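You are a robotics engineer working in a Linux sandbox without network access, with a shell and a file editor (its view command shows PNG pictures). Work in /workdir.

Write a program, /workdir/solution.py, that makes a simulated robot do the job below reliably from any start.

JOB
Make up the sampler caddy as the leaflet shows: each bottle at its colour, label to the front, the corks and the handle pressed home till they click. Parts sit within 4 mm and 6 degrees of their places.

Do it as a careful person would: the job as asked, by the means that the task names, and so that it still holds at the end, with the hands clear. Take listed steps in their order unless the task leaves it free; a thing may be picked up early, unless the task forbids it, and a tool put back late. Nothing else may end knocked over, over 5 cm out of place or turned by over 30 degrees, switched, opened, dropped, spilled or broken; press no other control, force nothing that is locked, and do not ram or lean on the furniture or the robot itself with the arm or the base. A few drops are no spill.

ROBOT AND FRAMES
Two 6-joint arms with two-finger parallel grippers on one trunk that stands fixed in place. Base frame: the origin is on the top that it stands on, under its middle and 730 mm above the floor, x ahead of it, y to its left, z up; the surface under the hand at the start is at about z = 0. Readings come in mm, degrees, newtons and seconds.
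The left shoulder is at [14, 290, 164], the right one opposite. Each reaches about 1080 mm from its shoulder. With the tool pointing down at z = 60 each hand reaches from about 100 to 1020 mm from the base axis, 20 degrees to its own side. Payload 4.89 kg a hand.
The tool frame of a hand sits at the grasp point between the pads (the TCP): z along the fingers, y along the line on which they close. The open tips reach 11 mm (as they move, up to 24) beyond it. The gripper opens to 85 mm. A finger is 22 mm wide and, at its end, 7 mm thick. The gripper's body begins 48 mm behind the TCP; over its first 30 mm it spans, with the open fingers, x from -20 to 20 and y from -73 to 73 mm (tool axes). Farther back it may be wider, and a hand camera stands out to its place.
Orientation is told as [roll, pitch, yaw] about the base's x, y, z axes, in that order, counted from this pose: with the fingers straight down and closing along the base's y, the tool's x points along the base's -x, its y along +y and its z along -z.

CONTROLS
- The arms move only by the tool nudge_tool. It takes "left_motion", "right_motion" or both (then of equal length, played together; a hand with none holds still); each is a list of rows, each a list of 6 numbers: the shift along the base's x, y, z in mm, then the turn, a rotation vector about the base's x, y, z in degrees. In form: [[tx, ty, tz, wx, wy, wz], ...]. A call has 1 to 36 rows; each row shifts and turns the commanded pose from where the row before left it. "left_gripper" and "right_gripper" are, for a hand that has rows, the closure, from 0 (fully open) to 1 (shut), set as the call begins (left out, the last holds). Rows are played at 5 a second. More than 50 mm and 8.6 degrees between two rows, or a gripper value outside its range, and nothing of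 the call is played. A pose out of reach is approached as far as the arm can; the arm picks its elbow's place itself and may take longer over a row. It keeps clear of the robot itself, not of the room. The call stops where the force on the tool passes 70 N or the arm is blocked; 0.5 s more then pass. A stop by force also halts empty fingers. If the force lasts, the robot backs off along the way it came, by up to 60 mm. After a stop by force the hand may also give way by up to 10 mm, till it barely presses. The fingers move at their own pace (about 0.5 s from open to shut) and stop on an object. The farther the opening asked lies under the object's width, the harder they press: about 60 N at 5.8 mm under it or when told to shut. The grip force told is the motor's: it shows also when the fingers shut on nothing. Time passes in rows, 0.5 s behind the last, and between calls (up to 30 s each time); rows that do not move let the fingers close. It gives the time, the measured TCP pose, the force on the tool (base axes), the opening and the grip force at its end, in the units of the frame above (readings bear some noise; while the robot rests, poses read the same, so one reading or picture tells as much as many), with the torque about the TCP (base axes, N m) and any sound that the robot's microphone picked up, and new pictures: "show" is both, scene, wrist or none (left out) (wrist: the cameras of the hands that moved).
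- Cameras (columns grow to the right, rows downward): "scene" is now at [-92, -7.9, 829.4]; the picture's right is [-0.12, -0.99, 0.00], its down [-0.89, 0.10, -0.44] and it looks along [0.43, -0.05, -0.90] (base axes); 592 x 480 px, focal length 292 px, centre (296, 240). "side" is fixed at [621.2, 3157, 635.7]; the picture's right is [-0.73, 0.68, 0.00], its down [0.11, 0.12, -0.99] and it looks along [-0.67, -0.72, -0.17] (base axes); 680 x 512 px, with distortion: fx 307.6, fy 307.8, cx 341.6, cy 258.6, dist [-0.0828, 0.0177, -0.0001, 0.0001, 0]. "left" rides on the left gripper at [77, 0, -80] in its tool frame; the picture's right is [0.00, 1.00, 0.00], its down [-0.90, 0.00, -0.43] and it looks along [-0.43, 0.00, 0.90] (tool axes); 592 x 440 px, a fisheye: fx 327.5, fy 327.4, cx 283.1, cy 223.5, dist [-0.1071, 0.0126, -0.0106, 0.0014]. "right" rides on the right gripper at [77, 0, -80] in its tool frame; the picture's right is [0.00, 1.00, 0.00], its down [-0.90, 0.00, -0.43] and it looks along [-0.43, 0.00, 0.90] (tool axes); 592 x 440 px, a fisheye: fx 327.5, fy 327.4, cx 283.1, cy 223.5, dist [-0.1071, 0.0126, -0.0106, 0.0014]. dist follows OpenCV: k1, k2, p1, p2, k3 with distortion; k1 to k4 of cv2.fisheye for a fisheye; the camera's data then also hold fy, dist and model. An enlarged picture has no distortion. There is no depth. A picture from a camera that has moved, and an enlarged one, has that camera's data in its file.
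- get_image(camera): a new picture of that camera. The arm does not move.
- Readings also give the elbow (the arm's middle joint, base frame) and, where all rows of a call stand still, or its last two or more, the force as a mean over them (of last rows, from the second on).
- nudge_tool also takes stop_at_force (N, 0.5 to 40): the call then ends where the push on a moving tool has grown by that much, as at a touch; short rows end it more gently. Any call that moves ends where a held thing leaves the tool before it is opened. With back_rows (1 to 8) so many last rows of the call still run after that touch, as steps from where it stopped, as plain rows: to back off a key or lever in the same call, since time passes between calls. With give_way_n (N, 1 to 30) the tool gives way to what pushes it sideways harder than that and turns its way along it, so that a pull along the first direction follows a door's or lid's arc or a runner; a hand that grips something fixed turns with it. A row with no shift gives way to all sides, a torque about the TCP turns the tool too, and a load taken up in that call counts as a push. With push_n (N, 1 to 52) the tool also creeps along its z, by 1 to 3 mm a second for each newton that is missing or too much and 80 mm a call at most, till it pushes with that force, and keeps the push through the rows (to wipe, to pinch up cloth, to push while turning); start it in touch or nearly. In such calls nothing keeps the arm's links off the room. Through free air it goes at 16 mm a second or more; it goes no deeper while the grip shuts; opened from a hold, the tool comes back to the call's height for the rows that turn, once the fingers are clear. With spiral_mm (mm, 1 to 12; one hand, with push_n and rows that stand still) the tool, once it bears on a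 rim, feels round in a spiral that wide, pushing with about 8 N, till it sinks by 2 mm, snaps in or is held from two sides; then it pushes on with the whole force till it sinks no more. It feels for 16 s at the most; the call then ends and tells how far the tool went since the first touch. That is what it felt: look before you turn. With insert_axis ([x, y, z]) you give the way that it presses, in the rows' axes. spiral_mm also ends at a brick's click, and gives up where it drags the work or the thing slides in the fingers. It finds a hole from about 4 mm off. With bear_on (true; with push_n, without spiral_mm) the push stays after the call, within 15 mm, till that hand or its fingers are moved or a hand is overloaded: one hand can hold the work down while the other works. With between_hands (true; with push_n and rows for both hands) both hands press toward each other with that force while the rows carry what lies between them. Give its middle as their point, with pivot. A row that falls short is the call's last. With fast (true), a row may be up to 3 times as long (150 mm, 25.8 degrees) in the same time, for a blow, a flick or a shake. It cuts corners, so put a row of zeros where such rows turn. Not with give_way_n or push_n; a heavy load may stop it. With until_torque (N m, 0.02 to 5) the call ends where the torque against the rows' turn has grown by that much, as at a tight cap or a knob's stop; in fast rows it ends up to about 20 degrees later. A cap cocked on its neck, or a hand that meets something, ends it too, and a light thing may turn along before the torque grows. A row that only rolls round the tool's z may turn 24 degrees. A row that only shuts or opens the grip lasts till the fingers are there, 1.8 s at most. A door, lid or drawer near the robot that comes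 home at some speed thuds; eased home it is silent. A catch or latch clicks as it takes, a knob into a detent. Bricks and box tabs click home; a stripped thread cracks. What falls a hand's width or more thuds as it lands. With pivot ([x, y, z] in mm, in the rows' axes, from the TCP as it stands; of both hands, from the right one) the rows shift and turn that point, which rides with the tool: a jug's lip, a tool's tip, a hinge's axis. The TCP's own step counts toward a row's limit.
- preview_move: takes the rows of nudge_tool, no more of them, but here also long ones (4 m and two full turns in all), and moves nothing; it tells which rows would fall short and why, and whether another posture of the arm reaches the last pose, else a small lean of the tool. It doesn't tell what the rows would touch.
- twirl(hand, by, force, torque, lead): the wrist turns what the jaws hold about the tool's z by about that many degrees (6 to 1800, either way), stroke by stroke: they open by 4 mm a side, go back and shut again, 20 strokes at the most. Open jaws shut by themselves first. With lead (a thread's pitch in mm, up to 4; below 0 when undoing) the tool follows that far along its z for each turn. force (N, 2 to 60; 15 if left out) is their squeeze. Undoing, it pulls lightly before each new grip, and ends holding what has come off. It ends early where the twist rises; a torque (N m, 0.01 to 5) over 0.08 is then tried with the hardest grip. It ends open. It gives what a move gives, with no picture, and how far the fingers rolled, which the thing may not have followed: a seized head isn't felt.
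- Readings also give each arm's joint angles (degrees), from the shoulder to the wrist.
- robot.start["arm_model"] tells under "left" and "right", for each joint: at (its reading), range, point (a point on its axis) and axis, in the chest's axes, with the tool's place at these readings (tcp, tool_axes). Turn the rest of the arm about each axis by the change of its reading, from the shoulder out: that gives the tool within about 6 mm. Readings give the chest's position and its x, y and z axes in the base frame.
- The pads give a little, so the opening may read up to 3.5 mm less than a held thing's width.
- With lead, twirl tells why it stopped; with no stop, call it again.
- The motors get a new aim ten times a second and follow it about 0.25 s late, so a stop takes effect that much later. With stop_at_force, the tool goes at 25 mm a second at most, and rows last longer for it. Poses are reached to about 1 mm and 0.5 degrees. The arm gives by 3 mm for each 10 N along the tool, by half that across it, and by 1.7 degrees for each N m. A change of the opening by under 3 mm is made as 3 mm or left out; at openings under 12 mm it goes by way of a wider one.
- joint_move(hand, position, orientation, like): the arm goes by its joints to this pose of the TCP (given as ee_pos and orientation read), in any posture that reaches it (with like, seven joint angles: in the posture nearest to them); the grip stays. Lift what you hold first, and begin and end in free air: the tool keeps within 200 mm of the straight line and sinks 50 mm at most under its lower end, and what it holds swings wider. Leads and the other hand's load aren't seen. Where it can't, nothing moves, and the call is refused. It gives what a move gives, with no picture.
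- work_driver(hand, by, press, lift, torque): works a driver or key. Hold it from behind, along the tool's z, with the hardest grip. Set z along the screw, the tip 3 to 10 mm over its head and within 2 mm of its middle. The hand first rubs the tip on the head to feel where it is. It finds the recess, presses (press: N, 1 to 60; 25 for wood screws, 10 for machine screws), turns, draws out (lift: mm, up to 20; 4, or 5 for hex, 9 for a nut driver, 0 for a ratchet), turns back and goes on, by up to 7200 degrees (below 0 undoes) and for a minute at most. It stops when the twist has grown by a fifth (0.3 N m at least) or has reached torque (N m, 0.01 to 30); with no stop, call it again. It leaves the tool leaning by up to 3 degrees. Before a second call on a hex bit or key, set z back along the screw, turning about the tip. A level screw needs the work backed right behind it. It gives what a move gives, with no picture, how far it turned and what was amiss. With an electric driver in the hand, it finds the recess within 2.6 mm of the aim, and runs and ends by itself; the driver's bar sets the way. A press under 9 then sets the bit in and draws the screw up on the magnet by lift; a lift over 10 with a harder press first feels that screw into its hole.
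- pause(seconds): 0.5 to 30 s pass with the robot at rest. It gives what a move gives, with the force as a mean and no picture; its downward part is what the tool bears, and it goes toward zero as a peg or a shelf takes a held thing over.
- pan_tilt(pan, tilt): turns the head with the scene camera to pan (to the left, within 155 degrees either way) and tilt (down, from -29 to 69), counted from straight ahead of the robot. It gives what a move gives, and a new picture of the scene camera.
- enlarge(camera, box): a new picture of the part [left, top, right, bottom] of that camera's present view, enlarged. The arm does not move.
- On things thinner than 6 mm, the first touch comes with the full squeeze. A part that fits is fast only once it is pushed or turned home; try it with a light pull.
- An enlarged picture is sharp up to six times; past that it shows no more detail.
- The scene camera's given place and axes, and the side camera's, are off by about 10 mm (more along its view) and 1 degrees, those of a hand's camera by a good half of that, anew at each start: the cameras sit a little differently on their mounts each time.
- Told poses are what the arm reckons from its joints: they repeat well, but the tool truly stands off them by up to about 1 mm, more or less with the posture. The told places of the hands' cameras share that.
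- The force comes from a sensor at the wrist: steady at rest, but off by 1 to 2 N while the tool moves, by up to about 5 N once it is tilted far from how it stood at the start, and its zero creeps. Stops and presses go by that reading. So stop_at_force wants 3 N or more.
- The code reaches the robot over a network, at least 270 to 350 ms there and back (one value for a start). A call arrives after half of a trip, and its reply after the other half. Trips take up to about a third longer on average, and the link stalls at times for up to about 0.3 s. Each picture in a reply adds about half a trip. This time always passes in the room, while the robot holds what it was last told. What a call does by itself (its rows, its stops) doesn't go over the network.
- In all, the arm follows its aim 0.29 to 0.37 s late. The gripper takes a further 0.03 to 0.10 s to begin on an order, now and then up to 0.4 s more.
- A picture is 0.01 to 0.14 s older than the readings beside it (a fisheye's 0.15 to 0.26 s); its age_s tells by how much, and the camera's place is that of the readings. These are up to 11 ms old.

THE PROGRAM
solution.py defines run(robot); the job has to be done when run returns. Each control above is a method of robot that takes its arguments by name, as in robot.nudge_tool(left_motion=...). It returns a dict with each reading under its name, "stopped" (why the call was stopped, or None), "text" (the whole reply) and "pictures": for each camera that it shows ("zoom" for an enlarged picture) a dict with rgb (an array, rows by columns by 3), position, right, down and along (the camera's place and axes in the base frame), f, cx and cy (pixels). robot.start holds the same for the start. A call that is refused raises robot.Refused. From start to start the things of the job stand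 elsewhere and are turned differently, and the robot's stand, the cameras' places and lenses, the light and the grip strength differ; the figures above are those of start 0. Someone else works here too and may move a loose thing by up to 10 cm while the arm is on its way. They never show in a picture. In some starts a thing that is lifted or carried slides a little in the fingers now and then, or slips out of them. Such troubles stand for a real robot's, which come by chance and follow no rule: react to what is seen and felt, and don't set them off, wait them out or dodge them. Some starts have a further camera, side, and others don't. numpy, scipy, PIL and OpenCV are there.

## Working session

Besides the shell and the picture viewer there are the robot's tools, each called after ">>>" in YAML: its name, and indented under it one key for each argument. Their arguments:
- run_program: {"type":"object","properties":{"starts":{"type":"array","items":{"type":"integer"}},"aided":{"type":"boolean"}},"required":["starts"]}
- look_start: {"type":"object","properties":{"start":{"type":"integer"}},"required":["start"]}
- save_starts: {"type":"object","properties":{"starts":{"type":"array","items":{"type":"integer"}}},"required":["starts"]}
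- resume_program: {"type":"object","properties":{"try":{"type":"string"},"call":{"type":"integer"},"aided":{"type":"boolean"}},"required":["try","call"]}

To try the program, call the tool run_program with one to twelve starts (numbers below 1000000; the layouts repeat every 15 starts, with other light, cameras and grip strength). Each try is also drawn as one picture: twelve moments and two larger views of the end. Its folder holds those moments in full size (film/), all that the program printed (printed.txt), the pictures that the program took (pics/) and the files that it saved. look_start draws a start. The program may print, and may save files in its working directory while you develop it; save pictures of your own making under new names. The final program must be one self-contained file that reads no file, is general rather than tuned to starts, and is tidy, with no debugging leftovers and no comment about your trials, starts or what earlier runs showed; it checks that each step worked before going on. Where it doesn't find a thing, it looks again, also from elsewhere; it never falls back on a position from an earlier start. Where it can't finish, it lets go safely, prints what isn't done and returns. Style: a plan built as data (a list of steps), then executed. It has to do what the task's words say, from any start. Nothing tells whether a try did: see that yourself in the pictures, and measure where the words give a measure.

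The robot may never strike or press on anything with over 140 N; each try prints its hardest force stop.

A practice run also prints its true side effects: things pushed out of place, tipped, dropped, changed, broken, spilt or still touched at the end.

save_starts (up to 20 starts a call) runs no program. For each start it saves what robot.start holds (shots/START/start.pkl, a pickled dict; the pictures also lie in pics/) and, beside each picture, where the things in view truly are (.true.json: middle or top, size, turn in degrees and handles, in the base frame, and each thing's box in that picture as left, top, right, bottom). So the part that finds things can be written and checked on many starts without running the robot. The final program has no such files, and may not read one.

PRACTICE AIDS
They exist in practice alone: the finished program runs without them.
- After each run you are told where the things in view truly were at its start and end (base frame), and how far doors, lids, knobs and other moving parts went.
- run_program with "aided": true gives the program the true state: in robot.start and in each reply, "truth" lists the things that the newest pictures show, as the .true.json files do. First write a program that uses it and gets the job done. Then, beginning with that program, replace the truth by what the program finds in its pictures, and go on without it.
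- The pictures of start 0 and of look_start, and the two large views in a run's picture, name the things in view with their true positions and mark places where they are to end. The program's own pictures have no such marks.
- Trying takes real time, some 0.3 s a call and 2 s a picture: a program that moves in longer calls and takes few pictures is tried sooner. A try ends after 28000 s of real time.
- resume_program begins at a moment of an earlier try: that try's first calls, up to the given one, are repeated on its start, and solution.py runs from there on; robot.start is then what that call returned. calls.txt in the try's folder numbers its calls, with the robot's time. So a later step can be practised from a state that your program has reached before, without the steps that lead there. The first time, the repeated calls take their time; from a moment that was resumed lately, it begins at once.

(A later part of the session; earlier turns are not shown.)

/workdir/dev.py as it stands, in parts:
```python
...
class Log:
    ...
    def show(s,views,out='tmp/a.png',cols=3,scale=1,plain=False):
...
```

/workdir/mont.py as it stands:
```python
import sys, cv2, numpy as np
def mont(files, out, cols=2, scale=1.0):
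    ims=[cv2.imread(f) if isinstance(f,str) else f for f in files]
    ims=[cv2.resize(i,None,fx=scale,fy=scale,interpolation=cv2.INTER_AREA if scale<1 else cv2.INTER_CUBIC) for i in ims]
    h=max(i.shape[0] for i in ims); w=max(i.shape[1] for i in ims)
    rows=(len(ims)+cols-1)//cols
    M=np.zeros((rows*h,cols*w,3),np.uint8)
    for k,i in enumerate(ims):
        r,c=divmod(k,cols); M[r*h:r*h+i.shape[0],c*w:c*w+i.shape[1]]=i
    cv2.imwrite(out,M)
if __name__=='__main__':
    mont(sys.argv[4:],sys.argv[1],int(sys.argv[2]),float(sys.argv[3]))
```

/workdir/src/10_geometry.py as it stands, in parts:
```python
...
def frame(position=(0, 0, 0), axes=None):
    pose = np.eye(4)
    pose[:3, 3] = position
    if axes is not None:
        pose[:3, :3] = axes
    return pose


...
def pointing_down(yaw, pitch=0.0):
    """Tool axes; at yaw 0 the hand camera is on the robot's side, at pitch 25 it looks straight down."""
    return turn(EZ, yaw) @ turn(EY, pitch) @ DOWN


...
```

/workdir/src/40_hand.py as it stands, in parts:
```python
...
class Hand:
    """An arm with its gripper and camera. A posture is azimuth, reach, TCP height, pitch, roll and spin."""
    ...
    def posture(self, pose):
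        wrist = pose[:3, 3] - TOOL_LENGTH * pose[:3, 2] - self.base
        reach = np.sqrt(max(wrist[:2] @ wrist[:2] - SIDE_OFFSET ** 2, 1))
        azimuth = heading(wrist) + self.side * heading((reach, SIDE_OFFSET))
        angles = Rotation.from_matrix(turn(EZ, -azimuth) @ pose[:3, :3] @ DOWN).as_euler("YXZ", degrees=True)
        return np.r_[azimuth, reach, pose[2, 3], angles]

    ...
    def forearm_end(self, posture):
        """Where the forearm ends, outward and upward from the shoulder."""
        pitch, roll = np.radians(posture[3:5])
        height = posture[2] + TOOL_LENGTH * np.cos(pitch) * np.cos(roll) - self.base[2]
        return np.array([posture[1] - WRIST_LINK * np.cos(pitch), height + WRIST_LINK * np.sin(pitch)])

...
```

```bash
cd /workdir && cat > pr.sh <<'E'
#!/bin/bash
grep -v '^left\|^right\|^chest\|^head\|^clock\|^survey\|^parts\|^calib' runs/$1/printed.txt | sed 's/stopped in row/row/; s/; the commanded pose is now the measured one//; s/it sank and bears again, or is held from two sides/SANK/; s/the left tool went since the first touch/went/; s/  */ /g' | cut -c1-${2:-170}
E
chmod +x pr.sh; ./pr.sh 011_start2 | head -50
```

```text
mount [-4.85 -4.23 -1.55 0.08 -0.21 -0.08] [0.88, 0.89, 0.97, 0.92] [array([ 0.13, 0.12, -0.03, -0.01, 0.01, -0. ]), array([-0.12, -0.1 , -0.02, 0.01, -0.01, -0.01]), arr
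choose divider 0.4 left (90, 0, 180) True
 [56] v10 rest divider q=0.95 [ 236.02 -319.09 8. ] vs truth [ 0.02 -0.09 -0. ] yaw -0.1 tilt 0
 grasp error [ 0.48 -0.04 -0.15 0.2 -0.2 0.09] 4.8 55.4
 firm 0.79 slid 0.95 [ 5.53 -0.36 -8.47 -0.43 -1.74 -1.06]
 [68] v11 held divider q=0.95 [ 292.15 -126.64 179.8 ] moved [ 5.53 -0.36 -8.47 -0.43 -1.74 -1.06] vs truth [-3.82 2.58 8.78] yaw 0.9 tilt 0
 [68] v11 rest caddy q=0.97 [320.18 -89.12 -0.03] vs truth [ 0.2 -0.13 -0.03] yaw -0.2 tilt 0
 firm 0.84 slid 0.95 [ 0.78 -0.53 -1.43 -0.37 -0.4 0.85]
 [71] v12 held divider q=0.95 [ 295.75 -128.62 60.19] moved [ 0.78 -0.53 -1.43 -0.37 -0.4 0.85] vs truth [-4.55 2.32 10.19] yaw 0.1 tilt 2
 [71] v12 rest caddy q=0.89 [320.28 -89.08 -0.03] vs truth [ 0.29 -0.09 -0.03] yaw -0.2 tilt 0
 [74] left at [ 302.1 -132.1 114.7] off [-0.63 0.28 -6.25 0.19 0.17 0.15] f [-1.8 1.9 14.8] w 4.8 {}
 entry offset [-0.67 0.28 41.51 0.16 0.2 -0.05]
 depth 41.96759210012325 [-1.1 0.8 2.1]
 [96] left at [ 301.2 -131.6 107.7] off [-1.4 0.4 0.8 -0.17 0.11 -0.79] f [0.7 2.7 7.6] w 4.8 {'went': [0.5, -0.4, -0.6]}
 SPIRAL 41.165479350275625 [0.7 2.7 7.6]
 firm 0.62 slid 0.84 [-2.21 0.53 6.18 0.13 -7.63 -0.72]
 [100] v13 held divider q=0.84 [ 301.69 -133.78 164.89] moved [-2.21 0.53 6.18 0.13 -7.63 -0.72] vs truth [-2.27 2.4 1.66] yaw 0.9 tilt 10
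 [100] v13 rest caddy q=0.98 [319.3 -88.84 -0.04] vs truth [ 0.31 0.16 -0.04] yaw 0.2 tilt 0
 firm 0.89 slid 1.00 [-0.99 0.49 1.55 0.9 -2.61 0.49]
 [103] v14 held divider q=1.00 [ 298.07 -131.77 57.58] moved [-0.99 0.49 1.55 0.9 -2.61 0.49] vs truth [-0.81 0.18 0.55] yaw 0.8 tilt 3
 [103] v14 rest caddy q=0.99 [318.72 -88.91 -0.05] vs truth [-0.27 0.08 -0.05] yaw 0.1 tilt 0
 entry offset [-0. -0.11 41.89 -0.01 0.01 0.09]
 depth 35.44110631690414 [0.7 1.3 1.2]
 [113] left at [ 300.7 -132.9 74.2] off [-1.7 0.5 34.8 1.27 -0.54 -0.1 ] f [0.7 0.8 1.1] w 4.8 row 4 (left hand): SANK {'went': [1.7, -0.3, -34.8]}
 SPIRAL 0.6366816305683045 [0.7 0.8 1.1]
 [117] v15 rest caddy q=0.95 [319.05 -92.25 -0.04] vs truth [ 0.06 0.74 -0.04] yaw -0.2 tilt 0
 [117] v15 placed divider q=1.00 [ 294.71 -132.69 8.46] moved [ 0.1 0.11 0.5 -0.25 0.36 0.2 ] vs truth [-0.27 1.08 0.46] yaw 0.0 tilt 0
choose divider 0.18 left (90, 0, 180) False
choose divider 0.57 left (-90, 0, 0) True
 NEW PLACE sampler caddy [319.0, -93.0, 56.0] 59.0 tilt 0
 NEW PLACE caddy divider [295.0, -134.0, 37.0] -121.0 tilt 0
 [128] v16 rest divider q=0.95 [ 230.55 -379.15 8. ] vs truth [ 0.55 -0.15 0. ] yaw 0.4 tilt 0
 grasp error [-0.1 0.56 0.85 0.2 -0.2 0.22] 4.8 54.6
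 firm 0.87 slid 0.97 [ 1.47 -0.13 -0.88 -0.24 -0.02 -0.28]
 [144] v17 held divider q=0.97 [317.81 -90.7 173.39] moved [ 1.47 -0.13 -0.88 -0.24 -0.02 -0.28] vs truth [-1.26 1.2 1.39] yaw -0.0 tilt 0
 [144] v17 rest caddy q=0.99 [319.57 -92.54 -0.04] vs truth [ 0.58 0.45 -0.04] yaw -0.2 tilt 0
 firm 0.95 slid 0.99 [ 5.63 -0.29 -6.83 -0.09 4.91 -0.69]
 [147] v18 held divider q=0.99 [319.36 -92.3 59.58] moved [-0.05 0.12 0.01 0.18 -0.05 0.24] vs truth [-1.68 0.69 0.58] yaw -0.3 tilt 0
 [147] v18 rest caddy q=0.85 [319.51 -92.38 -0.04] vs truth [ 0.52 0.61 -0.04] yaw -0.2 tilt 0
 entry offset [-0.25 -0.12 42.82 0.01 -0.1 -0.05]
 depth 36.382970222390554 [0.2 0.1 2. ]
 [157] left at [319.8 -92.8 77.8] off [ 0.4 -0.1 35.5 -0.09 0.05 0. ] f [ 0.6 -0.3 1.9] w 4.8 row 4 (left hand): SANK {'went': [-0.6, 0.2, -35.3]}
 SPIRAL 0.8831743079925474 [ 0.6 -0.3 1.9]
 [161] v19 rest caddy q=0.99 [319.05 -92.28 -0.04] vs truth [ 0.06 0.7 -0.04] yaw -0.3 tilt 0
 [161] v19 placed divider q=0.75 [318.95 -92.53 8.23] moved [-0.26 -0.04 0.27 0.12 0.69 -0.1 ] vs truth [-0.82 0.72 0.23] yaw -0.4 tilt 0
choose divider 0.51 left (90, 0, 180) False
choose divider 0.85 left (-90, 0, 0) False
choose divider 1.21 left (-90, 15, 0) False
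choose divider 1.39 left (90, -15, 180) False
choose divider 2.02 left (-90, 25, 0) False
```

```bash
cd /workdir && ./pr.sh 011_start6 | grep -v 'push\|after\|touch\|NEW PLACE\|snap' | head -150
```

```text
mount [-0.2 -0.62 -5.64 -0.36 0.57 0.4 ] [0.93, 0.94, 0.99, 0.91] [array([ 0.02, 0.12, -0.01, -0.01, 0. , -0. ]), array([-0.03, -0.04, -0.2 , 0.01, 0.01, -0.01]), array([
choose divider 0.3 left (90, 0, 180) True
 [55] v10 rest divider q=1.00 [ 236.45 -312.52 8.01] vs truth [-0.55 -0.52 0.01] yaw -0.4 tilt 0
 grasp error [ 0.48 0.31 -0.66 0.3 0.2 0.02] 4.8 46.7
 firm 0.94 slid 0.95 [ 0.62 -0.48 -0.39 -0.21 0.12 0.52]
 [66] v11 held divider q=0.95 [321.3 -90.45 171.97] moved [ 0.28 -0.17 0.04 -0.19 0.13 -0.24] vs truth [-0.52 -0.54 -0.03] yaw 0.2 tilt 0
 [66] v11 rest caddy q=0.96 [287.12 -56.27 -0.01] vs truth [ 0.18 0.74 -0.01] yaw 0.1 tilt 0
 firm 1.00 slid 1.00 [ 0.54 0.03 -0.65 -0.1 -0.22 -0.1 ]
 [70] v12 held divider q=1.00 [321.66 -90.22 58.43] moved [ 0.13 0.01 -0.07 -0.09 -0.05 -0.06] vs truth [-0.39 -1.32 -0.57] yaw 0.3 tilt 0
 [70] v12 rest caddy q=0.84 [286.99 -56.78 -0.03] vs truth [ 0.05 0.23 -0.03] yaw 0.1 tilt 0
 entry offset [-0.2 -0.78 41.7 -0.28 -0.09 -0.3 ]
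 depth -0.06215502989002175 [0. 0. 0.7]
 [81] v13 rest caddy q=0.97 [288.05 -57.85 -0.01] vs truth [ 0.13 -0.82 -0.01] yaw -0.2 tilt 0
 [81] v13 placed divider q=0.96 [321.29 -91.37 8.51] moved [ 0.1 -0.09 0.56 0.09 -0.09 -0.09] vs truth [-0.73 -1.36 0.51] yaw -0.2 tilt 0
choose divider 0.05 left (90, 0, 180) True
 [88] v14 rest divider q=1.00 [ 251.84 -370.45 8. ] vs truth [-0.16 -0.45 -0. ] yaw -0.3 tilt 0
 grasp error [ 0.48 -0.45 0.45 0.3 0. -0.07] 4.8 46.8
 firm 0.97 slid 0.97 [ 0.83 0.01 -0.47 0.1 0.12 -0.75]
 [99] v15 held divider q=0.97 [287.89 -57.11 171.98] moved [ 0.25 -0.17 0.12 0.15 0. -0.23] vs truth [ 0.05 -0.19 -0.02] yaw 0.2 tilt 0
 [99] v15 rest caddy q=0.97 [288.04 -57.3 -0.02] vs truth [ 0.13 -0.28 -0.02] yaw -0.2 tilt 0
 firm 1.00 slid 1.00 [ 0.8 -0.02 -0.88 -0.26 -0.08 0.01]
 [103] v16 held divider q=1.00 [287.38 -56.55 59.15] moved [ 0.25 0. -0.07 -0.25 0.08 -0.03] vs truth [-0.34 -0.7 0.15] yaw -0.2 tilt 0
 [103] v16 rest caddy q=0.82 [288.3 -57.45 -0.02] vs truth [ 0.39 -0.43 -0.02] yaw -0.2 tilt 0
 entry offset [-0.32 -0.59 41.27 -0.25 0.03 -0.03]
 depth -0.14926493165074817 [ 0.1 -0.3 0.6]
 [116] v17 rest caddy q=0.98 [288.22 -57.97 -0.01] vs truth [ 0.32 -0.93 -0.01] yaw -0.2 tilt 0
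 [116] v17 placed divider q=1.00 [288.28 -58.17 8.44] moved [ 0.18 -0.12 0.46 0.1 0.41 0.12] vs truth [-0.56 -1.33 0.44] yaw -0.1 tilt 1
choose divider 0.32 left (90, 0, 180) True
 [123] v18 rest divider q=1.00 [ 266.96 -428.42 8. ] vs truth [-0.04 -0.42 -0. ] yaw -0.2 tilt 0
 grasp error [-0.51 -0.26 0.46 -0. 0.2 0.28] 4.8 46.8
 firm 0.88 slid 0.86 [ 0.83 -0.34 -0.57 -0.07 0.07 0.23]
 [135] v19 held divider q=0.88 [254.67 -25.45 172.29] moved [ 0.33 -0.17 0.1 -0.03 0.12 -0.2 ] vs truth [-0.46 -0.38 -0.71] yaw 0.2 tilt 0
 [135] v19 rest caddy q=0.98 [288.27 -57.3 -0.03] vs truth [ 0.38 -0.26 -0.03] yaw -0.2 tilt 0
 firm 1.00 slid 1.00 [ 0.68 0.06 -0.93 -0.13 -0.18 -0.17]
 [139] v20 held divider q=1.00 [254.01 -24.39 59.11] moved [ 0.13 0.01 -0.12 -0.11 0.01 -0.04] vs truth [-1. -0.43 0.11] yaw 0.2 tilt 0
 [139] v20 rest caddy q=0.84 [288.4 -57.32 -0.03] vs truth [ 0.51 -0.28 -0.03] yaw -0.2 tilt 0
 entry offset [-0.42 0.4 42.19 0.12 -0.13 -0.05]
 depth -0.19291484111266755 [0. 0.1 1.3]
 [152] v21 rest caddy q=0.99 [286.4 -56.56 -0.04] vs truth [ 0.53 -0.52 -0.04] yaw 0.5 tilt 0
 [152] v21 placed divider q=0.92 [254.13 -23.79 8.71] moved [ 1.09 -0.08 0.7 0.02 -0.82 0.07] vs truth [-0.1 -1.48 0.7 ] yaw 0.5 tilt 0
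choose lemon bottle 1.71 left (90, 15, 0) True
 [158] v22 rest lemon bottle q=0.94 [190.72 169.17 8. ] vs truth [-0.27 0.17 -0.5 ] yaw -0.1 tilt 0
 grasp error [ 0.73 -0.64 0.14 0.08 0. -0.32] 20.8 49.5
 firm 0.82 slid 0.87 [ 1.08 -0.17 -2.07 0.05 -0.07 -0.08]
 [172] v23 held lemon bottle q=0.87 [ 335.68 -106.48 172.17] moved [-0.04 -0.15 -0.2 0.05 0.22 -0.05] vs truth [-0.13 0.45 0.67] yaw 0.5 tilt 0
 [172] v23 rest caddy q=0.92 [286.65 -56.22 -0.06] vs truth [ 0.77 -0.18 -0.06] yaw 0.5 tilt 0
 firm 0.88 slid 0.82 [ 1.86 0.25 -3.08 -0.22 -0.44 0.15]
 [176] v24 held lemon bottle q=0.88 [ 335.76 -105.7 80.01] moved [-0.04 -0.01 -0.16 -0.06 -0.04 -0.06] vs truth [-0.07 0.32 0.51] yaw 0.6 tilt 0
 [176] v24 rest caddy q=0.89 [286.28 -55.96 -0.06] vs truth [ 0.38 0.07 -0.06] yaw 0.5 tilt 0
 entry offset [ 0.04 -0.41 62.92 -0.06 0.1 -0.4 ]
 depth 0.5198665603814732 [ 0.3 -0.1 -1.9]
 [190] v25 rest caddy q=0.85 [286.59 -55.72 -0.08] vs truth [ 0.69 0.32 -0.08] yaw 0.4 tilt 0
 [190] v25 placed lemon bottle q=0.47 [ 336.74 -106.35 8.3 ] moved [-0.61 -0.43 0.44 -0.55 0.77 -0.1 ] vs truth [-0.23 -0.1 -0.2 ] yaw 0.3 tilt 0
choose melon bottle 7.98 right (110, 0, 0) False
choose melon bottle 9.24 right (110, -15, 0) False
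choose melon bottle 9.78 right (45, 0, 0) False
choose melon bottle 10.55 right (45, -15, 0) True
mount [-3.91 1.85 0.8 -0.19 -0.07 0.45] [0.85, 0.93, 0.95, 0.89] [array([ 0.12, 0.08, -0.05, 0. , -0.01, 0. ]), array([-0.13, -0.09, 0.12, 0.01, -0.02, -0. ]), array([ 0.
 [225] v30 rest melon bottle q=0.87 [168.97 321.73 8.03] vs truth [-0.04 -0.29 -0.47] yaw 0.1 tilt 0
 grasp error [-0.61 0.25 -0.13 -0.29 -0. -0.02] 20.8 49.1
 firm 0.70 slid 0.71 [ 0.23 0.21 -0.48 -0.24 0.06 0.18]
 [237] v31 held melon bottle q=0.71 [303.17 -73.15 171.89] moved [ 0.02 0.14 -0.16 -0.29 0.17 0.19] vs truth [0.21 0. 0.38] yaw 0.5 tilt 0
 [237] v31 rest caddy q=0.85 [286.3 -55.4 -0.09] vs truth [ 0.38 0.61 -0.09] yaw 0.8 tilt 0
 firm 0.74 slid 0.74 [ 0.32 0.08 -0.58 0.09 -0.25 -0.01]
 [241] v32 held melon bottle q=0.74 [303.37 -72.35 79.82] moved [ 0.01 0.07 -0.14 0.07 -0.02 -0.03] vs truth [ 0.43 -0.29 0.32] yaw 0.5 tilt 0
 [241] v32 rest caddy q=0.87 [285.99 -55.8 -0.07] vs truth [ 0.06 0.21 -0.07] yaw 0.8 tilt 0
 entry offset [ 0.48 0.26 63. -0.05 -0.01 -0.31]
 depth 0.725515920751576 [ 0.5 0.1 -1. ]
 [253] v33 rest caddy q=0.94 [285.93 -55.99 -0.04] vs truth [-0.02 0. -0.04] yaw 0.8 tilt 0
 [253] v33 placed melon bottle q=0.60 [302.66 -72.7 9.26] moved [-0.09 -0.08 1.32 -0.17 0.06 -0.3 ] vs truth [0.54 0.2 0.76] yaw 0.5 tilt 0
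choose pistachio bottle 0.5 left (90, 0, 0) True
 [268] v34 rest pistachio bottle q=0.97 [223.71 110.06 8. ] vs truth [-0.29 0.04 -0.5 ] yaw -0.7 tilt 0
 grasp error [ 0.63 -0.42 0.49 -0.42 -0.1 -0.04] 20.8 49.6
 firm 0.89 slid 0.92 [ 0.34 -0.25 -0.54 -0.59 0.04 -0.43]
 [283] v35 held pistachio bottle q=0.92 [270.7 -38.22 171.95] moved [ 0.09 -0.22 -0.15 -0.55 0.14 -0.39] vs truth [ 0.37 -0.3 -0.55] yaw 0.3 tilt 0
 [283] v35 rest caddy q=0.89 [286.84 -56.11 -0.06] vs truth [ 0.9 -0.12 -0.06] yaw 0.5 tilt 0
 firm 0.92 slid 0.93 [ 0.01 -0.02 -0.08 0.07 -0.05 0.17]
 [287] v36 held pistachio bottle q=0.93 [270.23 -38.38 80.26] moved [-0.03 -0.03 -0.02 0.06 -0.03 0.19] vs truth [ 0.48 0.52 -0.24] yaw -0.4 tilt 0
 [287] v36 rest caddy q=0.90 [286.85 -55.86 -0.07] vs truth [ 0.9 0.14 -0.07] yaw 0.5 tilt 0
 entry offset [-0.34 0.68 62.72 0.09 0.17 0.17]
 depth 0.26088896038771736 [ 0.2 -0.3 -1.8]
 [299] v37 rest caddy q=0.89 [286.95 -55.42 -0.08] vs truth [ 0.99 0.58 -0.08] yaw 0.4 tilt 0
 [299] v37 placed pistachio bottle q=0.57 [270.72 -38.03 9.84] moved [ 0.24 -0.56 1.91 0.06 0.06 0.59] vs truth [0.77 1.07 1.34] yaw -0.0 tilt 0
choose aniseed bottle 3.1 left (70, 25, 0) True
 [307] v38 rest aniseed bottle q=0.95 [172.57 237.85 7.99] vs truth [ 0.57 -0.15 -0.51] yaw 0.1 tilt 0
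 grasp error [-0.55 -0.34 0.25 -0.14 -0.3 -0.32] 20.8 49.7
 firm 0.86 slid 0.83 [ 0.45 -0.29 -0.31 -0.12 -0.26 0.27]
 [321] v39 held aniseed bottle q=0.86 [237.47 -4.67 172.99] moved [ 0.08 -0.21 0.07 -0.04 -0.03 0.21] vs truth [0.2 0.43 0.49] yaw 0.2 tilt 0
 [321] v39 rest caddy q=0.95 [286.78 -56.44 -0.05] vs truth [ 0.81 -0.44 -0.05] yaw 0.4 tilt 0
 firm 0.92 slid 0.92 [ 1.65 0.34 -1.88 1.19 1.13 -5.08]
 [325] v40 held aniseed bottle q=0.92 [237.4 -5.87 80.69] moved [ 0.02 -0.01 0.02 -0.45 -0.14 0.02] vs truth [ 0.07 -0.51 0.19] yaw 0.1 tilt 0
 [325] v40 rest caddy q=0.97 [286.61 -56.11 -0.04] vs truth [ 0.64 -0.12 -0.04] yaw 0.3 tilt 0
 entry offset [ 0.87 0.8 63.73 0.19 -0.31 -0.21]
 depth 0.20262937403657588 [ 0.5 -1.1 -2. ]
 [337] v41 rest caddy q=0.88 [286.64 -55.59 -0.02] vs truth [ 0.67 0.41 -0.02] yaw 0.4 tilt 0
 [337] v41 placed aniseed bottle q=0.59 [236.82 -4.89 9.43] moved [ 0.44 0.1 1.43 0.87 -0.13 -0.57] vs truth [ 0.69 -0.28 0.93] yaw -0.2 tilt 0
choose yoke 0.17 left (0, 0, 180) True
 [344] v42 rest yoke q=1.00 [ 331.93 -349.05 15.99] vs truth [-0.07 -0.05 -0.11] yaw -0.3 tilt 0
 grasp error [0.59 0.3 0.31 0. 0.2 0.33] 41.9 50.4
 firm 0.96 slid 0.98 [-0.3 -0.33 -0.18 0.83 0.09 0.1 ]
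 [356] v43 held yoke q=0.98 [218.86 -66.52 172.26] moved [-0.27 -0.37 -0.16 0. 0.06 0.09] vs truth [-0.13 0.49 0.16] yaw 0.2 tilt 0
 [356] v43 rest caddy q=0.93 [286.19 -55.31 -0.03] vs truth [ 0.21 0.69 -0.03] yaw 0.6 tilt 0
 firm 0.95 slid 0.95 [-0.03 -0.02 0.03 0.04 0.04 -0. ]
 [359] v44 held yoke q=0.95 [285.68 -55.88 156.83] moved [-0.02 -0.02 0.02 0.04 0.03 -0. ] vs truth [-0.31 0.14 -0.27] yaw -0.3 tilt 0
 entry offset [-0.56 -0.47 36.06 -0.32 0.14 0.07]
 depth 0.23445162163955047 [ 0.3 -0.2 0.8]
 [370] v45 rest caddy q=0.98 [286.27 -55.6 -0.02] vs truth [ 0.3 0.4 -0.02] yaw 0.5 tilt 0
 [370] v45 placed yoke q=1.00 [286.2 -55.62 112.25] moved [-0.08 -0.1 0.27 0.05 -0.03 0.23] vs truth [0.19 0.38 0.15] yaw -0.2 tilt 0
choose cork 0.48 left (30, 15, 150) True
 [378] v46 rest cork q=1.00 [ 88.51 144.08 9.31] vs truth [-0.49 0.08 -0.19] yaw 0.0 tilt 0
 grasp error [-0.27 -0.07 -0.36 0.15 0.1 0.19] 28.8 49.9
 firm 0.84 slid 0.71 [ 5.3 -0.3 -3.41 -0.1 -14.56 -0.39]
 [390] v47 held cork q=0.84 [375.53 -67.78 172.32] moved [-0.39 -0.21 -0.32 0.26 -0.05 0.02] vs truth [-0.45 0.22 -0.18] yaw 23.4 tilt 1
 [390] v47 rest caddy q=0.85 [286.2 -55.69 -0.03] vs truth [ 0.22 0.31 -0.03] yaw 0.5 tilt 0
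 firm 0.99 slid 0.98 [ 0.12 0.02 -0.57 -0.03 0.54 -0.17]
 [392] v48 held cork q=0.99 [ 336.35 -105.79 157.31] moved [-0.06 0.01 -0.21 -0.12 0.05 -0.01] vs truth [ 0.35 0.18 -0.19] yaw 23.4 tilt 1
 entry offset [ 0.49 0.31 18.36 0.11 0.01 -0.12]
 depth 0.5089286605650898 [-0.4 -0.6 1.5]
 [403] v49 rest caddy q=0.75 [286.33 -55.74 -0.02] vs truth [ 0.34 0.25 -0.02] yaw 0.5 tilt 0
 [403] v49 placed cork q=0.80 [ 335.9 -105.88 130.93] moved [-0.29 0.13 1.18 0.02 -0.18 -0. ] vs truth [-0.11 0.15 0.43] yaw 22.5 tilt 0
 [418] left at [ 335.5 -105.3 196.8] off [ 0.38 -0.51 5.13 -0.28 -0.14 -0.2 ] f [-0.2 0.2 -0.5] w 0.0 {}
choose cork 0.04 left (30, 0, 150) True
 [425] v50 rest cork q=1.00 [105.82 78.33 9.31] vs truth [-0.18 0.33 -0.19] yaw 0.0 tilt 0
 grasp error [ 0.15 0.18 0.08 -0.1 0.3 -0.2 ] 28.8 49.7
 firm 0.87 slid 0.82 [-0.49 -0.19 0.61 0.44 -0.94 -0.93]
 [437] v51 held cork q=0.87 [341.68 -34.31 171.83] moved [-0.07 -0.23 -0.02 0.03 -0.02 -0. ] vs truth [-0.32 -0.24 0.33] yaw -0.4 tilt 0
 [437] v51 rest caddy q=0.82 [286.37 -55.91 -0.02] vs truth [-0.61 0.08 -0.02] yaw 0.6 tilt 0
 firm 0.99 slid 0.99 [-0.31 -0.02 0.32 -0.12 -0.16 -0. ]
 [440] v52 held cork q=0.99 [303.17 -72.78 156.18] moved [-0.11 -0.02 0.05 -0.09 0. -0. ] vs truth [0.16 0.28 0.68] yaw -0.4 tilt 0
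 entry offset [-0.06 0.14 17.51 -0.26 -0.08 0.03]
 depth 0.9806275762407495 [-0.5 -0.2 0.9]
 [450] v53 rest caddy q=0.89 [286.4 -55.78 -0.02] vs truth [-0.58 0.21 -0.02] yaw 0.5 tilt 0
 [450] v53 placed cork q=0.89 [302.27 -72.51 131.22] moved [-0.26 -0.64 1.45 0.43 -0.25 -0.07] vs truth [0.16 0.52 0.72] yaw -0.6 tilt 0
 [464] left at [301.8 -71.3 196.1] off [ 0.25 -1.15 6.12 0.07 -0.21 -0. ] f [ 0. -0.4 -0.2] w 0.0 {}
choose cork 1.03 left (0, 15, 180) True
 [472] v54 rest cork q=1.00 [ 71.57 209.67 9.31] vs truth [ 0.57 -0.33 -0.19] yaw 0.0 tilt 0
 grasp error [ 0.26 0.29 0.09 0.2 -0.2 -0.39] 28.8 50.0
 firm 0.89 slid 0.71 [ 5.57 -0.07 -2.19 1.53 -13.74 -0.65]
 [484] v55 held cork q=0.89 [336.69 -28.8 172.05] moved [ 0.32 -0.22 0.19 0.12 0.03 -0. ] vs truth [-0.19 0.14 0.55] yaw 0.4 tilt 0
 [484] v55 rest caddy q=0.91 [286.57 -55.93 -0.02] vs truth [-0.42 0.06 -0.02] yaw 0.5 tilt 0
 firm 0.95 slid 0.84 [ 5.19 -0.03 -2.4 -0.23 -14.24 -0.32]
 [486] v56 held cork q=0.95 [270.1 -39.16 157.74] moved [ 0.09 0.01 -0.08 -0.18 -0.07 -0.02] vs truth [ 0.13 -0.25 0.24] yaw 0.3 tilt 0
 entry offset [-0.08 -0.09 18.55 0.35 0.12 -0.23]
 depth 0.9412494799368858 [-0.4 -0.1 1.3]
 [497] v57 rest caddy q=0.87 [286.56 -55.89 0. ] vs truth [-0.43 0.09 0. ] yaw 0.5 tilt 0
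 [497] v57 placed cork q=0.92 [270.02 -39.23 131.11] moved [ 0.03 -0.09 1.3 0.04 -0.24 -0.12] vs truth [-0.02 -0.2 0.61] yaw 0.4 tilt 0
 [512] left at [269.3 -38.1 196.7] off [ 0.63 -1.08 5.41 0. 0.14 -0. ] f [-0.3 -0.1 0.1] w 0.0 {}
choose cork 2.67 left (330, 35, 210) True
 [519] v58 rest cork q=1.00 [ 53.91 275.5 9.31] vs truth [-0.09 -0.5 -0.19] yaw -0.0 tilt 0
 grasp error [-0.61 -0.22 0.36 0.04 -0.3 0.08] 28.8 49.4
```

```bash
cd /workdir && ./pr.sh 011_start6 | tail -48 | head -26; echo ------; ./pr.sh 011_start7 | head -16; echo -----; ./pr.sh 011_start5 | grep 'NEW PLACE\|TRUTH\|SPIRAL\|RETRY\|depth\|mount' | cut -c1-130; echo ----;  ./pr.sh 011_start12 | grep 'TRUTH\|SPIRAL\|RETRY\|depth\|mount\|snap.}\|thud' | cut -c1-130
```

```text
 NEW PLACE wood topped cork [238.0, -5.0, 143.0] -16.0 tilt 0
 firm 0.70 slid 0.75 [-0.45 -0.15 -0.43 -0.93 -0.96 -0.17]
 [576] v63 held handle q=0.75 [354.86 -43.81 171.5 ] moved [-0.07 -0.21 -0.09 -0.43 0.04 -0.1 ] vs truth [-2.08 -2.3 -1.25] yaw -0.0 tilt 4
 [576] v63 rest caddy q=0.87 [285.78 -55.74 -0.03] vs truth [-1.22 0.24 -0.03] yaw 0.6 tilt 0
 firm 0.78 slid 0.80 [-0.65 -0.17 0.18 -0.42 -0.87 -0.06]
 [579] v64 held handle q=0.80 [286.59 -55.39 131.91] moved [-0.19 -0.14 -0.11 -0.2 -0.17 -0.04] vs truth [-1.72 -2.52 -0.84] yaw 0.6 tilt 3
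 entry offset [-0.31 0.72 23.34 0.19 0.16 0.05]
 depth 18.307520772300535 [-0.1 -0.3 0.5]
 [601] left at [287.4 -57.8 221.3] off [-1.4 2.5 2.3 -0.42 0.28 -0.6 ] f [2.3 0.2 7.7] w 19.5 {'went': [1.4, -2.5, -1.8]}
 SPIRAL 16.00757391791157 [2.3 0.2 7.7]
 firm 0.76 slid 0.77 [ 1. -0.04 -2.88 -1.06 -0.06 0.15]
 [606] v65 held handle q=0.77 [ 272.31 -122.53 171.48] moved [-0.04 -0.07 -0.06 -0.11 0.05 0.12] vs truth [-4.58 -5.44 -2.27] yaw 0.0 tilt 9
 [606] v65 rest caddy q=0.73 [286.18 -55.64 -0.04] vs truth [-0.82 0.34 -0.04] yaw 0.4 tilt 0
 firm 0.71 slid 0.74 [ 0.76 0.09 -2.3 -0.89 -0.17 -0.08]
 [609] v66 held handle q=0.74 [287.03 -55.73 132.26] moved [ 0.01 0.03 -0.08 -0.51 0.08 -0.06] vs truth [-4.14 -5.01 -1.49] yaw 0.2 tilt 9
 entry offset [ 0.48 -0.63 23.7 -0.13 -0.04 -0.32]
 depth 16.761903005157635 [-0.6 0.4 1.1]
 [632] left at [288.7 -55.7 216.1] off [-2.4 0.3 5.8 1.22 1.93 3.09] f [-0.1 0.2 0.8] w 19.5 row 4 (left hand): SANK {'went': [2.2, -0.1, -5.5]}
 SPIRAL 11.043268355478375 [-0.1 0.2 0.8]
 firm 0.59 slid 0.77 [ 2.1 0.14 -5.11 -0.21 2.03 0.21]
 [636] v67 held handle q=0.77 [ 270.95 -118.21 177.55] moved [ 2.1 0.14 -5.11 -0.21 2.03 0.21] vs truth [-8.74 -4.76 1.76] yaw 0.2 tilt 13
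 [636] v67 rest caddy q=0.66 [285.87 -55.6 -0.05] vs truth [-1.13 0.37 -0.05] yaw 0.4 tilt 0
 firm 0.69 slid 0.78 [-1.21 -0.02 1.42 1.65 -1.54 -0.14]
 [639] v68 held handle q=0.78 [286.6 -60.25 130.46] moved [-1.21 -0.02 1.42 1.65 -1.54 -0.14] vs truth [-8.14 -7.31 -0.32] yaw 0.4 tilt 13
 entry offset [ 0.03 -0.03 23.95 -0.03 0.13 0.05]
 depth 17.09258690735264 [-0.7 0.2 0.7]
------
mount [ 2.46 3.4 0.81 -0.01 -0.28 -0.42] [0.92, 0.9, 0.87, 0.89] [array([ 0.04, 0.03, -0.05, -0.01, -0.02, -0. ]), array([ 0.06, 0.05, -0.04, -0.01, 0.02, 0.03]), array([
choose divider 0.53 left (90, 0, 180) False
choose divider 0.66 left (90, 0, 0) False
choose divider 0.8 left (-90, 0, 0) True
 [62] v10 rest divider q=1.00 [ 208.7 -307.84 8.01] vs truth [-0.3 -0.84 0.01] yaw -0.4 tilt 0
 grasp error [ 0.7 -0.05 1.04 0. -0.1 -0.15] 4.8 52.5
 firm 0.92 slid 1.00 [ 0.96 0.16 -1.27 0.06 0.31 0.11]
 [75] v11 held divider q=1.00 [255.35 -31.04 174.09] moved [ 0.96 0.16 -1.27 0.06 0.31 0.11] vs truth [-0.57 0.77 1.09] yaw 0.3 tilt 0
 [75] v11 rest caddy q=0.98 [302.14 -22.02 0.04] vs truth [ 0.16 -0. 0.04] yaw -0.4 tilt 0
 firm 0.97 slid 0.97 [ 0.01 0.18 -0.08 -0.18 -0.22 -0.36]
 [79] v12 held divider q=0.97 [256.13 -32.17 59.99] moved [-0.04 0.13 -0.02 -0.2 -0.12 -0.24] vs truth [0. 0.86 0.99] yaw 0.5 tilt 0
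 [79] v12 rest caddy q=0.84 [302.05 -22.09 0.04] vs truth [ 0.07 -0.07 0.04] yaw -0.4 tilt 0
 entry offset [ 0.14 -0.13 42.54 -0.04 -0.28 -0.05]
 depth 35.69351924035843 [0. 0.4 1. ]
 [90] left at [255.9 -33.9 77.5] off [ 0.3 0. 34.9 -0.08 -0.12 0. ] f [-0.3 0. 1.4] w 4.8 row 4 (left hand): SANK {'went': [-0.2, 0.0, -34.9]}
 SPIRAL 0.7963234285436016 [-0.3 0. 1.4]
-----
mount [-1.39 -3.89 -3.43 0.67 0.18 -0.28] [0.89, 0.9, 0.89, 0.89] [array([ 0.07, 0.1 , -0. , -0.03, 0.03, -0.02]), array([-0.1 , -
 depth -0.053427949701998045 [ 0. -0.4 1.3]
 NEW PLACE caddy divider [295.0, -42.0, 37.0] -22.0 tilt 0
 depth 34.90848028993511 [ 0.2 -0.1 -0.3]
 SPIRAL -0.3873064376871582 [ 2.9 -4.2 7.7]
 NEW PLACE caddy divider [336.0, -63.0, 37.0] -22.0 tilt 1
 depth 35.43094832023657 [ 0.6 -0.1 0.8]
 SPIRAL 0.12902163611754247 [ 0. -0.3 1.3]
 NEW PLACE caddy divider [381.0, -82.0, 37.0] -22.0 tilt 0
 depth 0.15295509286195852 [ 0.4 -0.2 -1.7]
 NEW PLACE lemon sampler bottle [272.0, -36.0, 76.0] -22.0 tilt 0
 depth 0.4123032106924427 [ 0.4 -0.2 -1.6]
 NEW PLACE melon sampler bottle [317.0, -54.0, 76.0] -22.0 tilt 0
 depth 0.22932297420615555 [ 0.3 -0.4 -1.9]
 NEW PLACE pistachio sampler bottle [360.0, -72.0, 76.0] -22.0 tilt 0
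 depth 0.6515951783722755 [ 0.2 -0.4 -1.5]
 NEW PLACE aniseed sampler bottle [404.0, -89.0, 76.0] -22.0 tilt 0
 depth 0.3235854513633285 [0.2 0.3 0.8]
 NEW PLACE neck yoke [339.0, -64.0, 115.0] 158.0 tilt 0
 depth 0.8846180258500453 [-0.3 0. 1.6]
 NEW PLACE wood topped cork [273.0, -37.0, 143.0] -143.0 tilt 0
 depth 0.7857781206716652 [ 1. -0.1 1.9]
 NEW PLACE wood topped cork [318.0, -55.0, 143.0] -169.0 tilt 0
TRUTH UPDATE caddy [337.97 -63.5 -0.17] -22.681736129353663 {'name': 'sampler caddy', 'centre': [338.0, -63.0, 56.0], 'size': [219
 depth -0.7772627023126972 [ 0.9 -0.7 5.2]
 NEW PLACE wood topped cork [360.0, -73.0, 143.0] -144.0 tilt 0
TRUTH UPDATE caddy [337.92 -63.47 -0.01] -22.58473973127677 {'name': 'sampler caddy', 'centre': [338.0, -63.0, 56.0], 'size': [219
TRUTH UPDATE caddy [338. -63. 0.] -22.0 {'name': 'sampler caddy', 'centre': [338.0, -63.0, 56.0], 'size': [219.0, 60.0, 112.0], 'y
TRUTH UPDATE caddy [338. -63. 0.] -22.0 {'name': 'sampler caddy', 'centre': [338.0, -63.0, 56.0], 'size': [219.0, 60.0, 112.0], 'y
RETRY: the caddy cannot be found
----
mount [ 2.37 -3.61 5.31 -0.42 0.62 0.1 ] [0.96, 0.91, 0.94, 0.95] [array([ 0.04, 0.04, -0. , -0.02, 0.02, 0.01]), array([-0.18, -0
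 depth 35.85434885129385 [ 0.4 -0.1 0.3]
 SPIRAL 0.25433809090834814 [-0.3 0.1 1.2]
 depth 0.2303630115835773 [ 0.1 -0.2 1.1]
 depth 0.38839229941608266 [ 0.2 -0.3 0.9]
 depth 0.7058641192639641 [ 0.2 0.3 -2.2]
 depth 59.2855592948863 [-1.3 0.6 -2.8]
 SPIRAL 5.943716886025726 [ 1.6 -1.4 3.1]
 depth 0.9441987894468298 [ 0.1 -0.2 -1.9]
 depth 0.1920310020398972 [ 0.4 -0.1 -1.9]
 depth 0.7879282081593857 [-0.1 -0.1 1.1]
 depth 0.8728652718534988 [-0.3 0.3 0.8]
 [392] left at [274. -3.9 179.8] off [-0.2 -0.2 -3.44 0.09 -0.11 0. ] f [-2.6 2.6 23.4] w 0.0 {'heard': 'snap'}
 depth 0.8054150554607986 [-0.4 0.6 1. ]
 [443] left at [321.6 -10. 179.3] off [ 0.1 0.2 -8.83 0. 0. 0. ] f [-3.3 4.2 42.9] w 0.0 {'heard': 'snap'}
 depth 0.8813133614013964 [-0.6 0.3 1. ]
 [494] left at [369.1 -14.9 179.6] off [-0.2 0.5 -9.25 -0. 0. 0.1 ] f [-3.6 4.3 43.5] w 0.0 {'heard': 'snap'}
TRUTH UPDATE caddy [343.8 -11.06 -0. ] -6.453246215460653 {'name': 'sampler caddy', 'centre': [344.0, -11.0, 56.0], 'size': [219.0
 depth 0.7654927385622727 [-0.7 0.5 1. ]
 [544] left at [414.4 -19.9 179.4] off [-0.4 0.3 -9.32 -0.01 -0.1 -0. ] f [-4.8 4.5 43.7] w 0.0 {'heard': 'snap'}
 depth 1.0235147472597248 [-0.6 0. 1.5]
 [589] left at [342.7 -11.5 226.4] off [ 0.6 -0.1 -6.07 -0.2 0.02 0. ] f [-6.5 6.2 33.5] w 0.0 {'heard': 'snap'}
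```

```bash
cd /workdir && cat > t.py <<'E'
from dev import *
import dev
class L(Log):
    def __init__(s,name):
        s.dir=f'/workdir/runs/{name}'; s.log=pickle.load(open(s.dir+'/log.pkl','rb')); s.fits=s.log['fits']; s.n=len(s.log['views'])
E
python3 - <<'E'
from t import *
l=L('011_start2'); l.show([11,12,13,14,17,18],'tmp/a.png',3,1)
E
```

```text
(no output)
```

View /workdir/tmp/a.png

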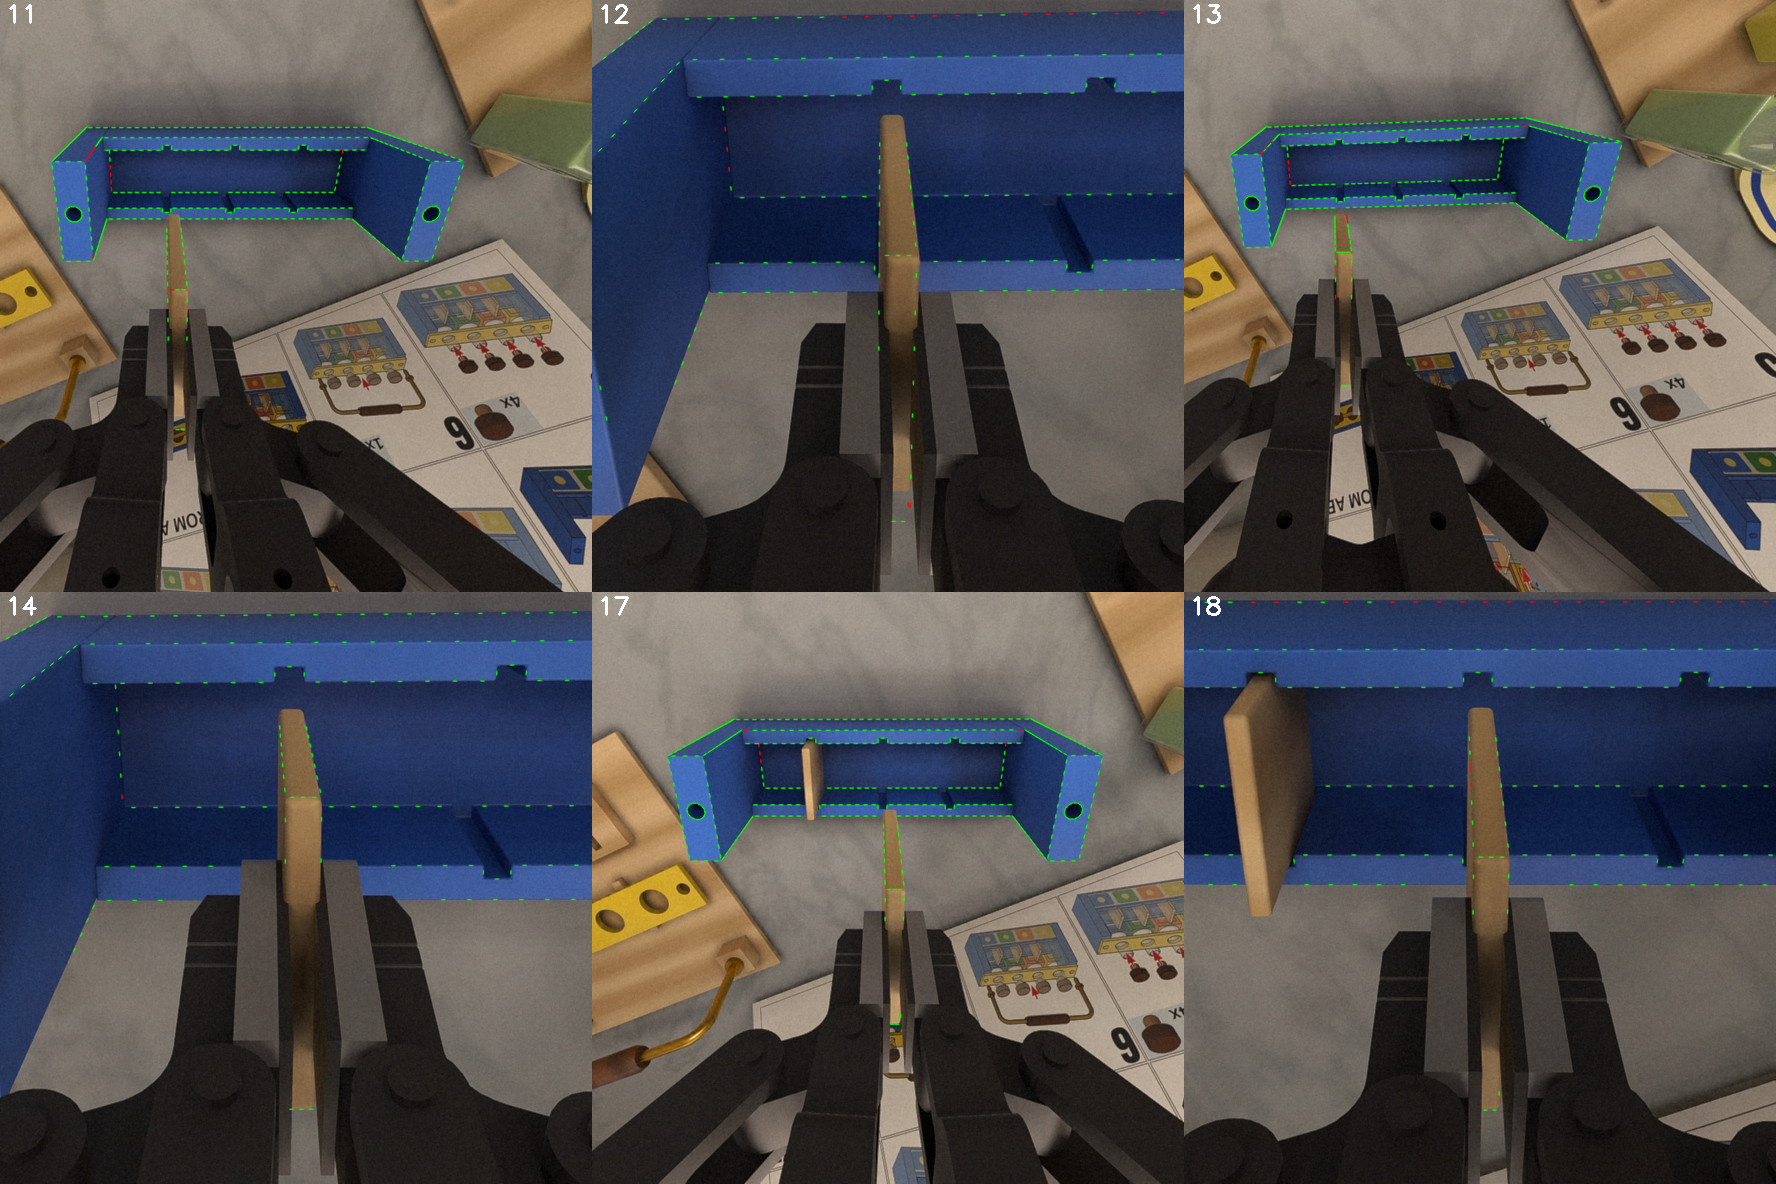

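```bash
cd /workdir && tail -3 runs/011_start2/calls.txt | cut -c1-300; ls runs/011_start2/film; ./pr.sh 011_start6 | grep -A3 'choose handle'; python3 - <<'E'
from t import *
import pickle
s=pickle.load(open('shots/7/start.pkl','rb'))
print(s['arm_model']['left']['range'], s['arm_model']['left']['at'])
for p,a in zip(s['arm_model']['left']['point'],s['arm_model']['left']['axis']): print(p,a)
print(s['arm_model']['left']['tcp'], s['left_ee_pos'], s['chest position'])
class R: start=s
h=Hand(R,'left',150)
for z in (200,225.5,243):
  for yaw in (0,180):
    p=h.posture(frame((211.7,-426.6,z),pointing_down(yaw+1))); print(z,yaw,p,np.linalg.norm(h.forearm_end(p)))
s=pickle.load(open('shots/2/start.pkl','rb')); R.start=s
h=Hand(R,'right',25)
l=L('011_start2'); T=l.log['views'][24]['tool']; print(h.posture(T), T)
T=frame((241.8,-299.1,244.9),T[:3,:3]); print(h.posture(T))
E
```

```text
86 206.8 s nudge_tool
87 213.0 s nudge_tool
88 213.3 s get_image
00_0s.png
01_14s.png
02_38s.png
03_50s.png
04_62s.png
05_74s.png
06_103s.png
07_127s.png
08_142s.png
09_158s.png
10_193s.png
11_214s.png
choose handle 0.1 left (0, 0, 180) True
 [564] v62 rest handle q=0.95 [ 411.75 -328.81 8.51] vs truth [-0.25 0.2 -0.24] yaw -0.3 tilt 0
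 grasp error [-0.21 -0. -0.12 -0. -0.3 0.03] 19.5 49.9
 NEW PLACE wood topped cork [238.0, -5.0, 143.0] -16.0 tilt 0
[[-170.0, 170.0], [-95.0, 112.0], [0.0, 0.0], [2.0, 164.0], [-66.0, 273.0], [-170.0, 170.0], [-175.0, 175.0]] [0.71, -8.59, 0.0, 104.15, 95.66, 89.9, 0.7]
[60.0, 420.0, 0.0] [0.0, 0.0, -1.0]
[58.3, 282.0, 0.0] [0.0123, 0.9999, 0.0]
[58.3, 282.0, 0.0] [0.0, 0.0, 0.0]
[-3.6, 413.8, 420.3] [0.0123, 0.9999, 0.0]
[386.6, 409.0, 382.3] [-0.0123, -0.9999, 0.0]
[385.0, 282.0, 382.3] [0.9999, -0.0123, 0.0017]
[485.2, 280.6, 282.5] [-0.0017, 0.0017, 1.0]
[485.4, 280.3, 140.4] [485.5, 280.2, 304.4] [-0.1, 0.1, 163.9]
200 0 [-70.87 849.7  200.     0.     0.    71.87] 799.6173901747039
200 180 [ -70.87  849.7   200.      0.      0.   -108.13] 799.6173901747039
225.5 0 [-70.87 849.7  225.5    0.     0.    71.87] 808.8394900533756
225.5 180 [ -70.87  849.7   225.5     0.      0.   -108.13] 808.8394900533756
243 0 [-70.87 849.7  243.     0.     0.    71.87] 815.5694762984971
243 180 [ -70.87  849.7   243.      0.      0.   -108.13] 815.5694762984971
[-33.4  263.6  129.7   22.25 -11.01  25.03] [[  -0.9     0.11   -0.42  253.2 ]
 [   0.1     0.99    0.05 -442.3 ]
 [   0.42    0.     -0.91  129.7 ]
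 [   0.      0.      0.      1.  ]]
[ -4.96 271.86 244.9   24.69   0.52  -1.12]
```

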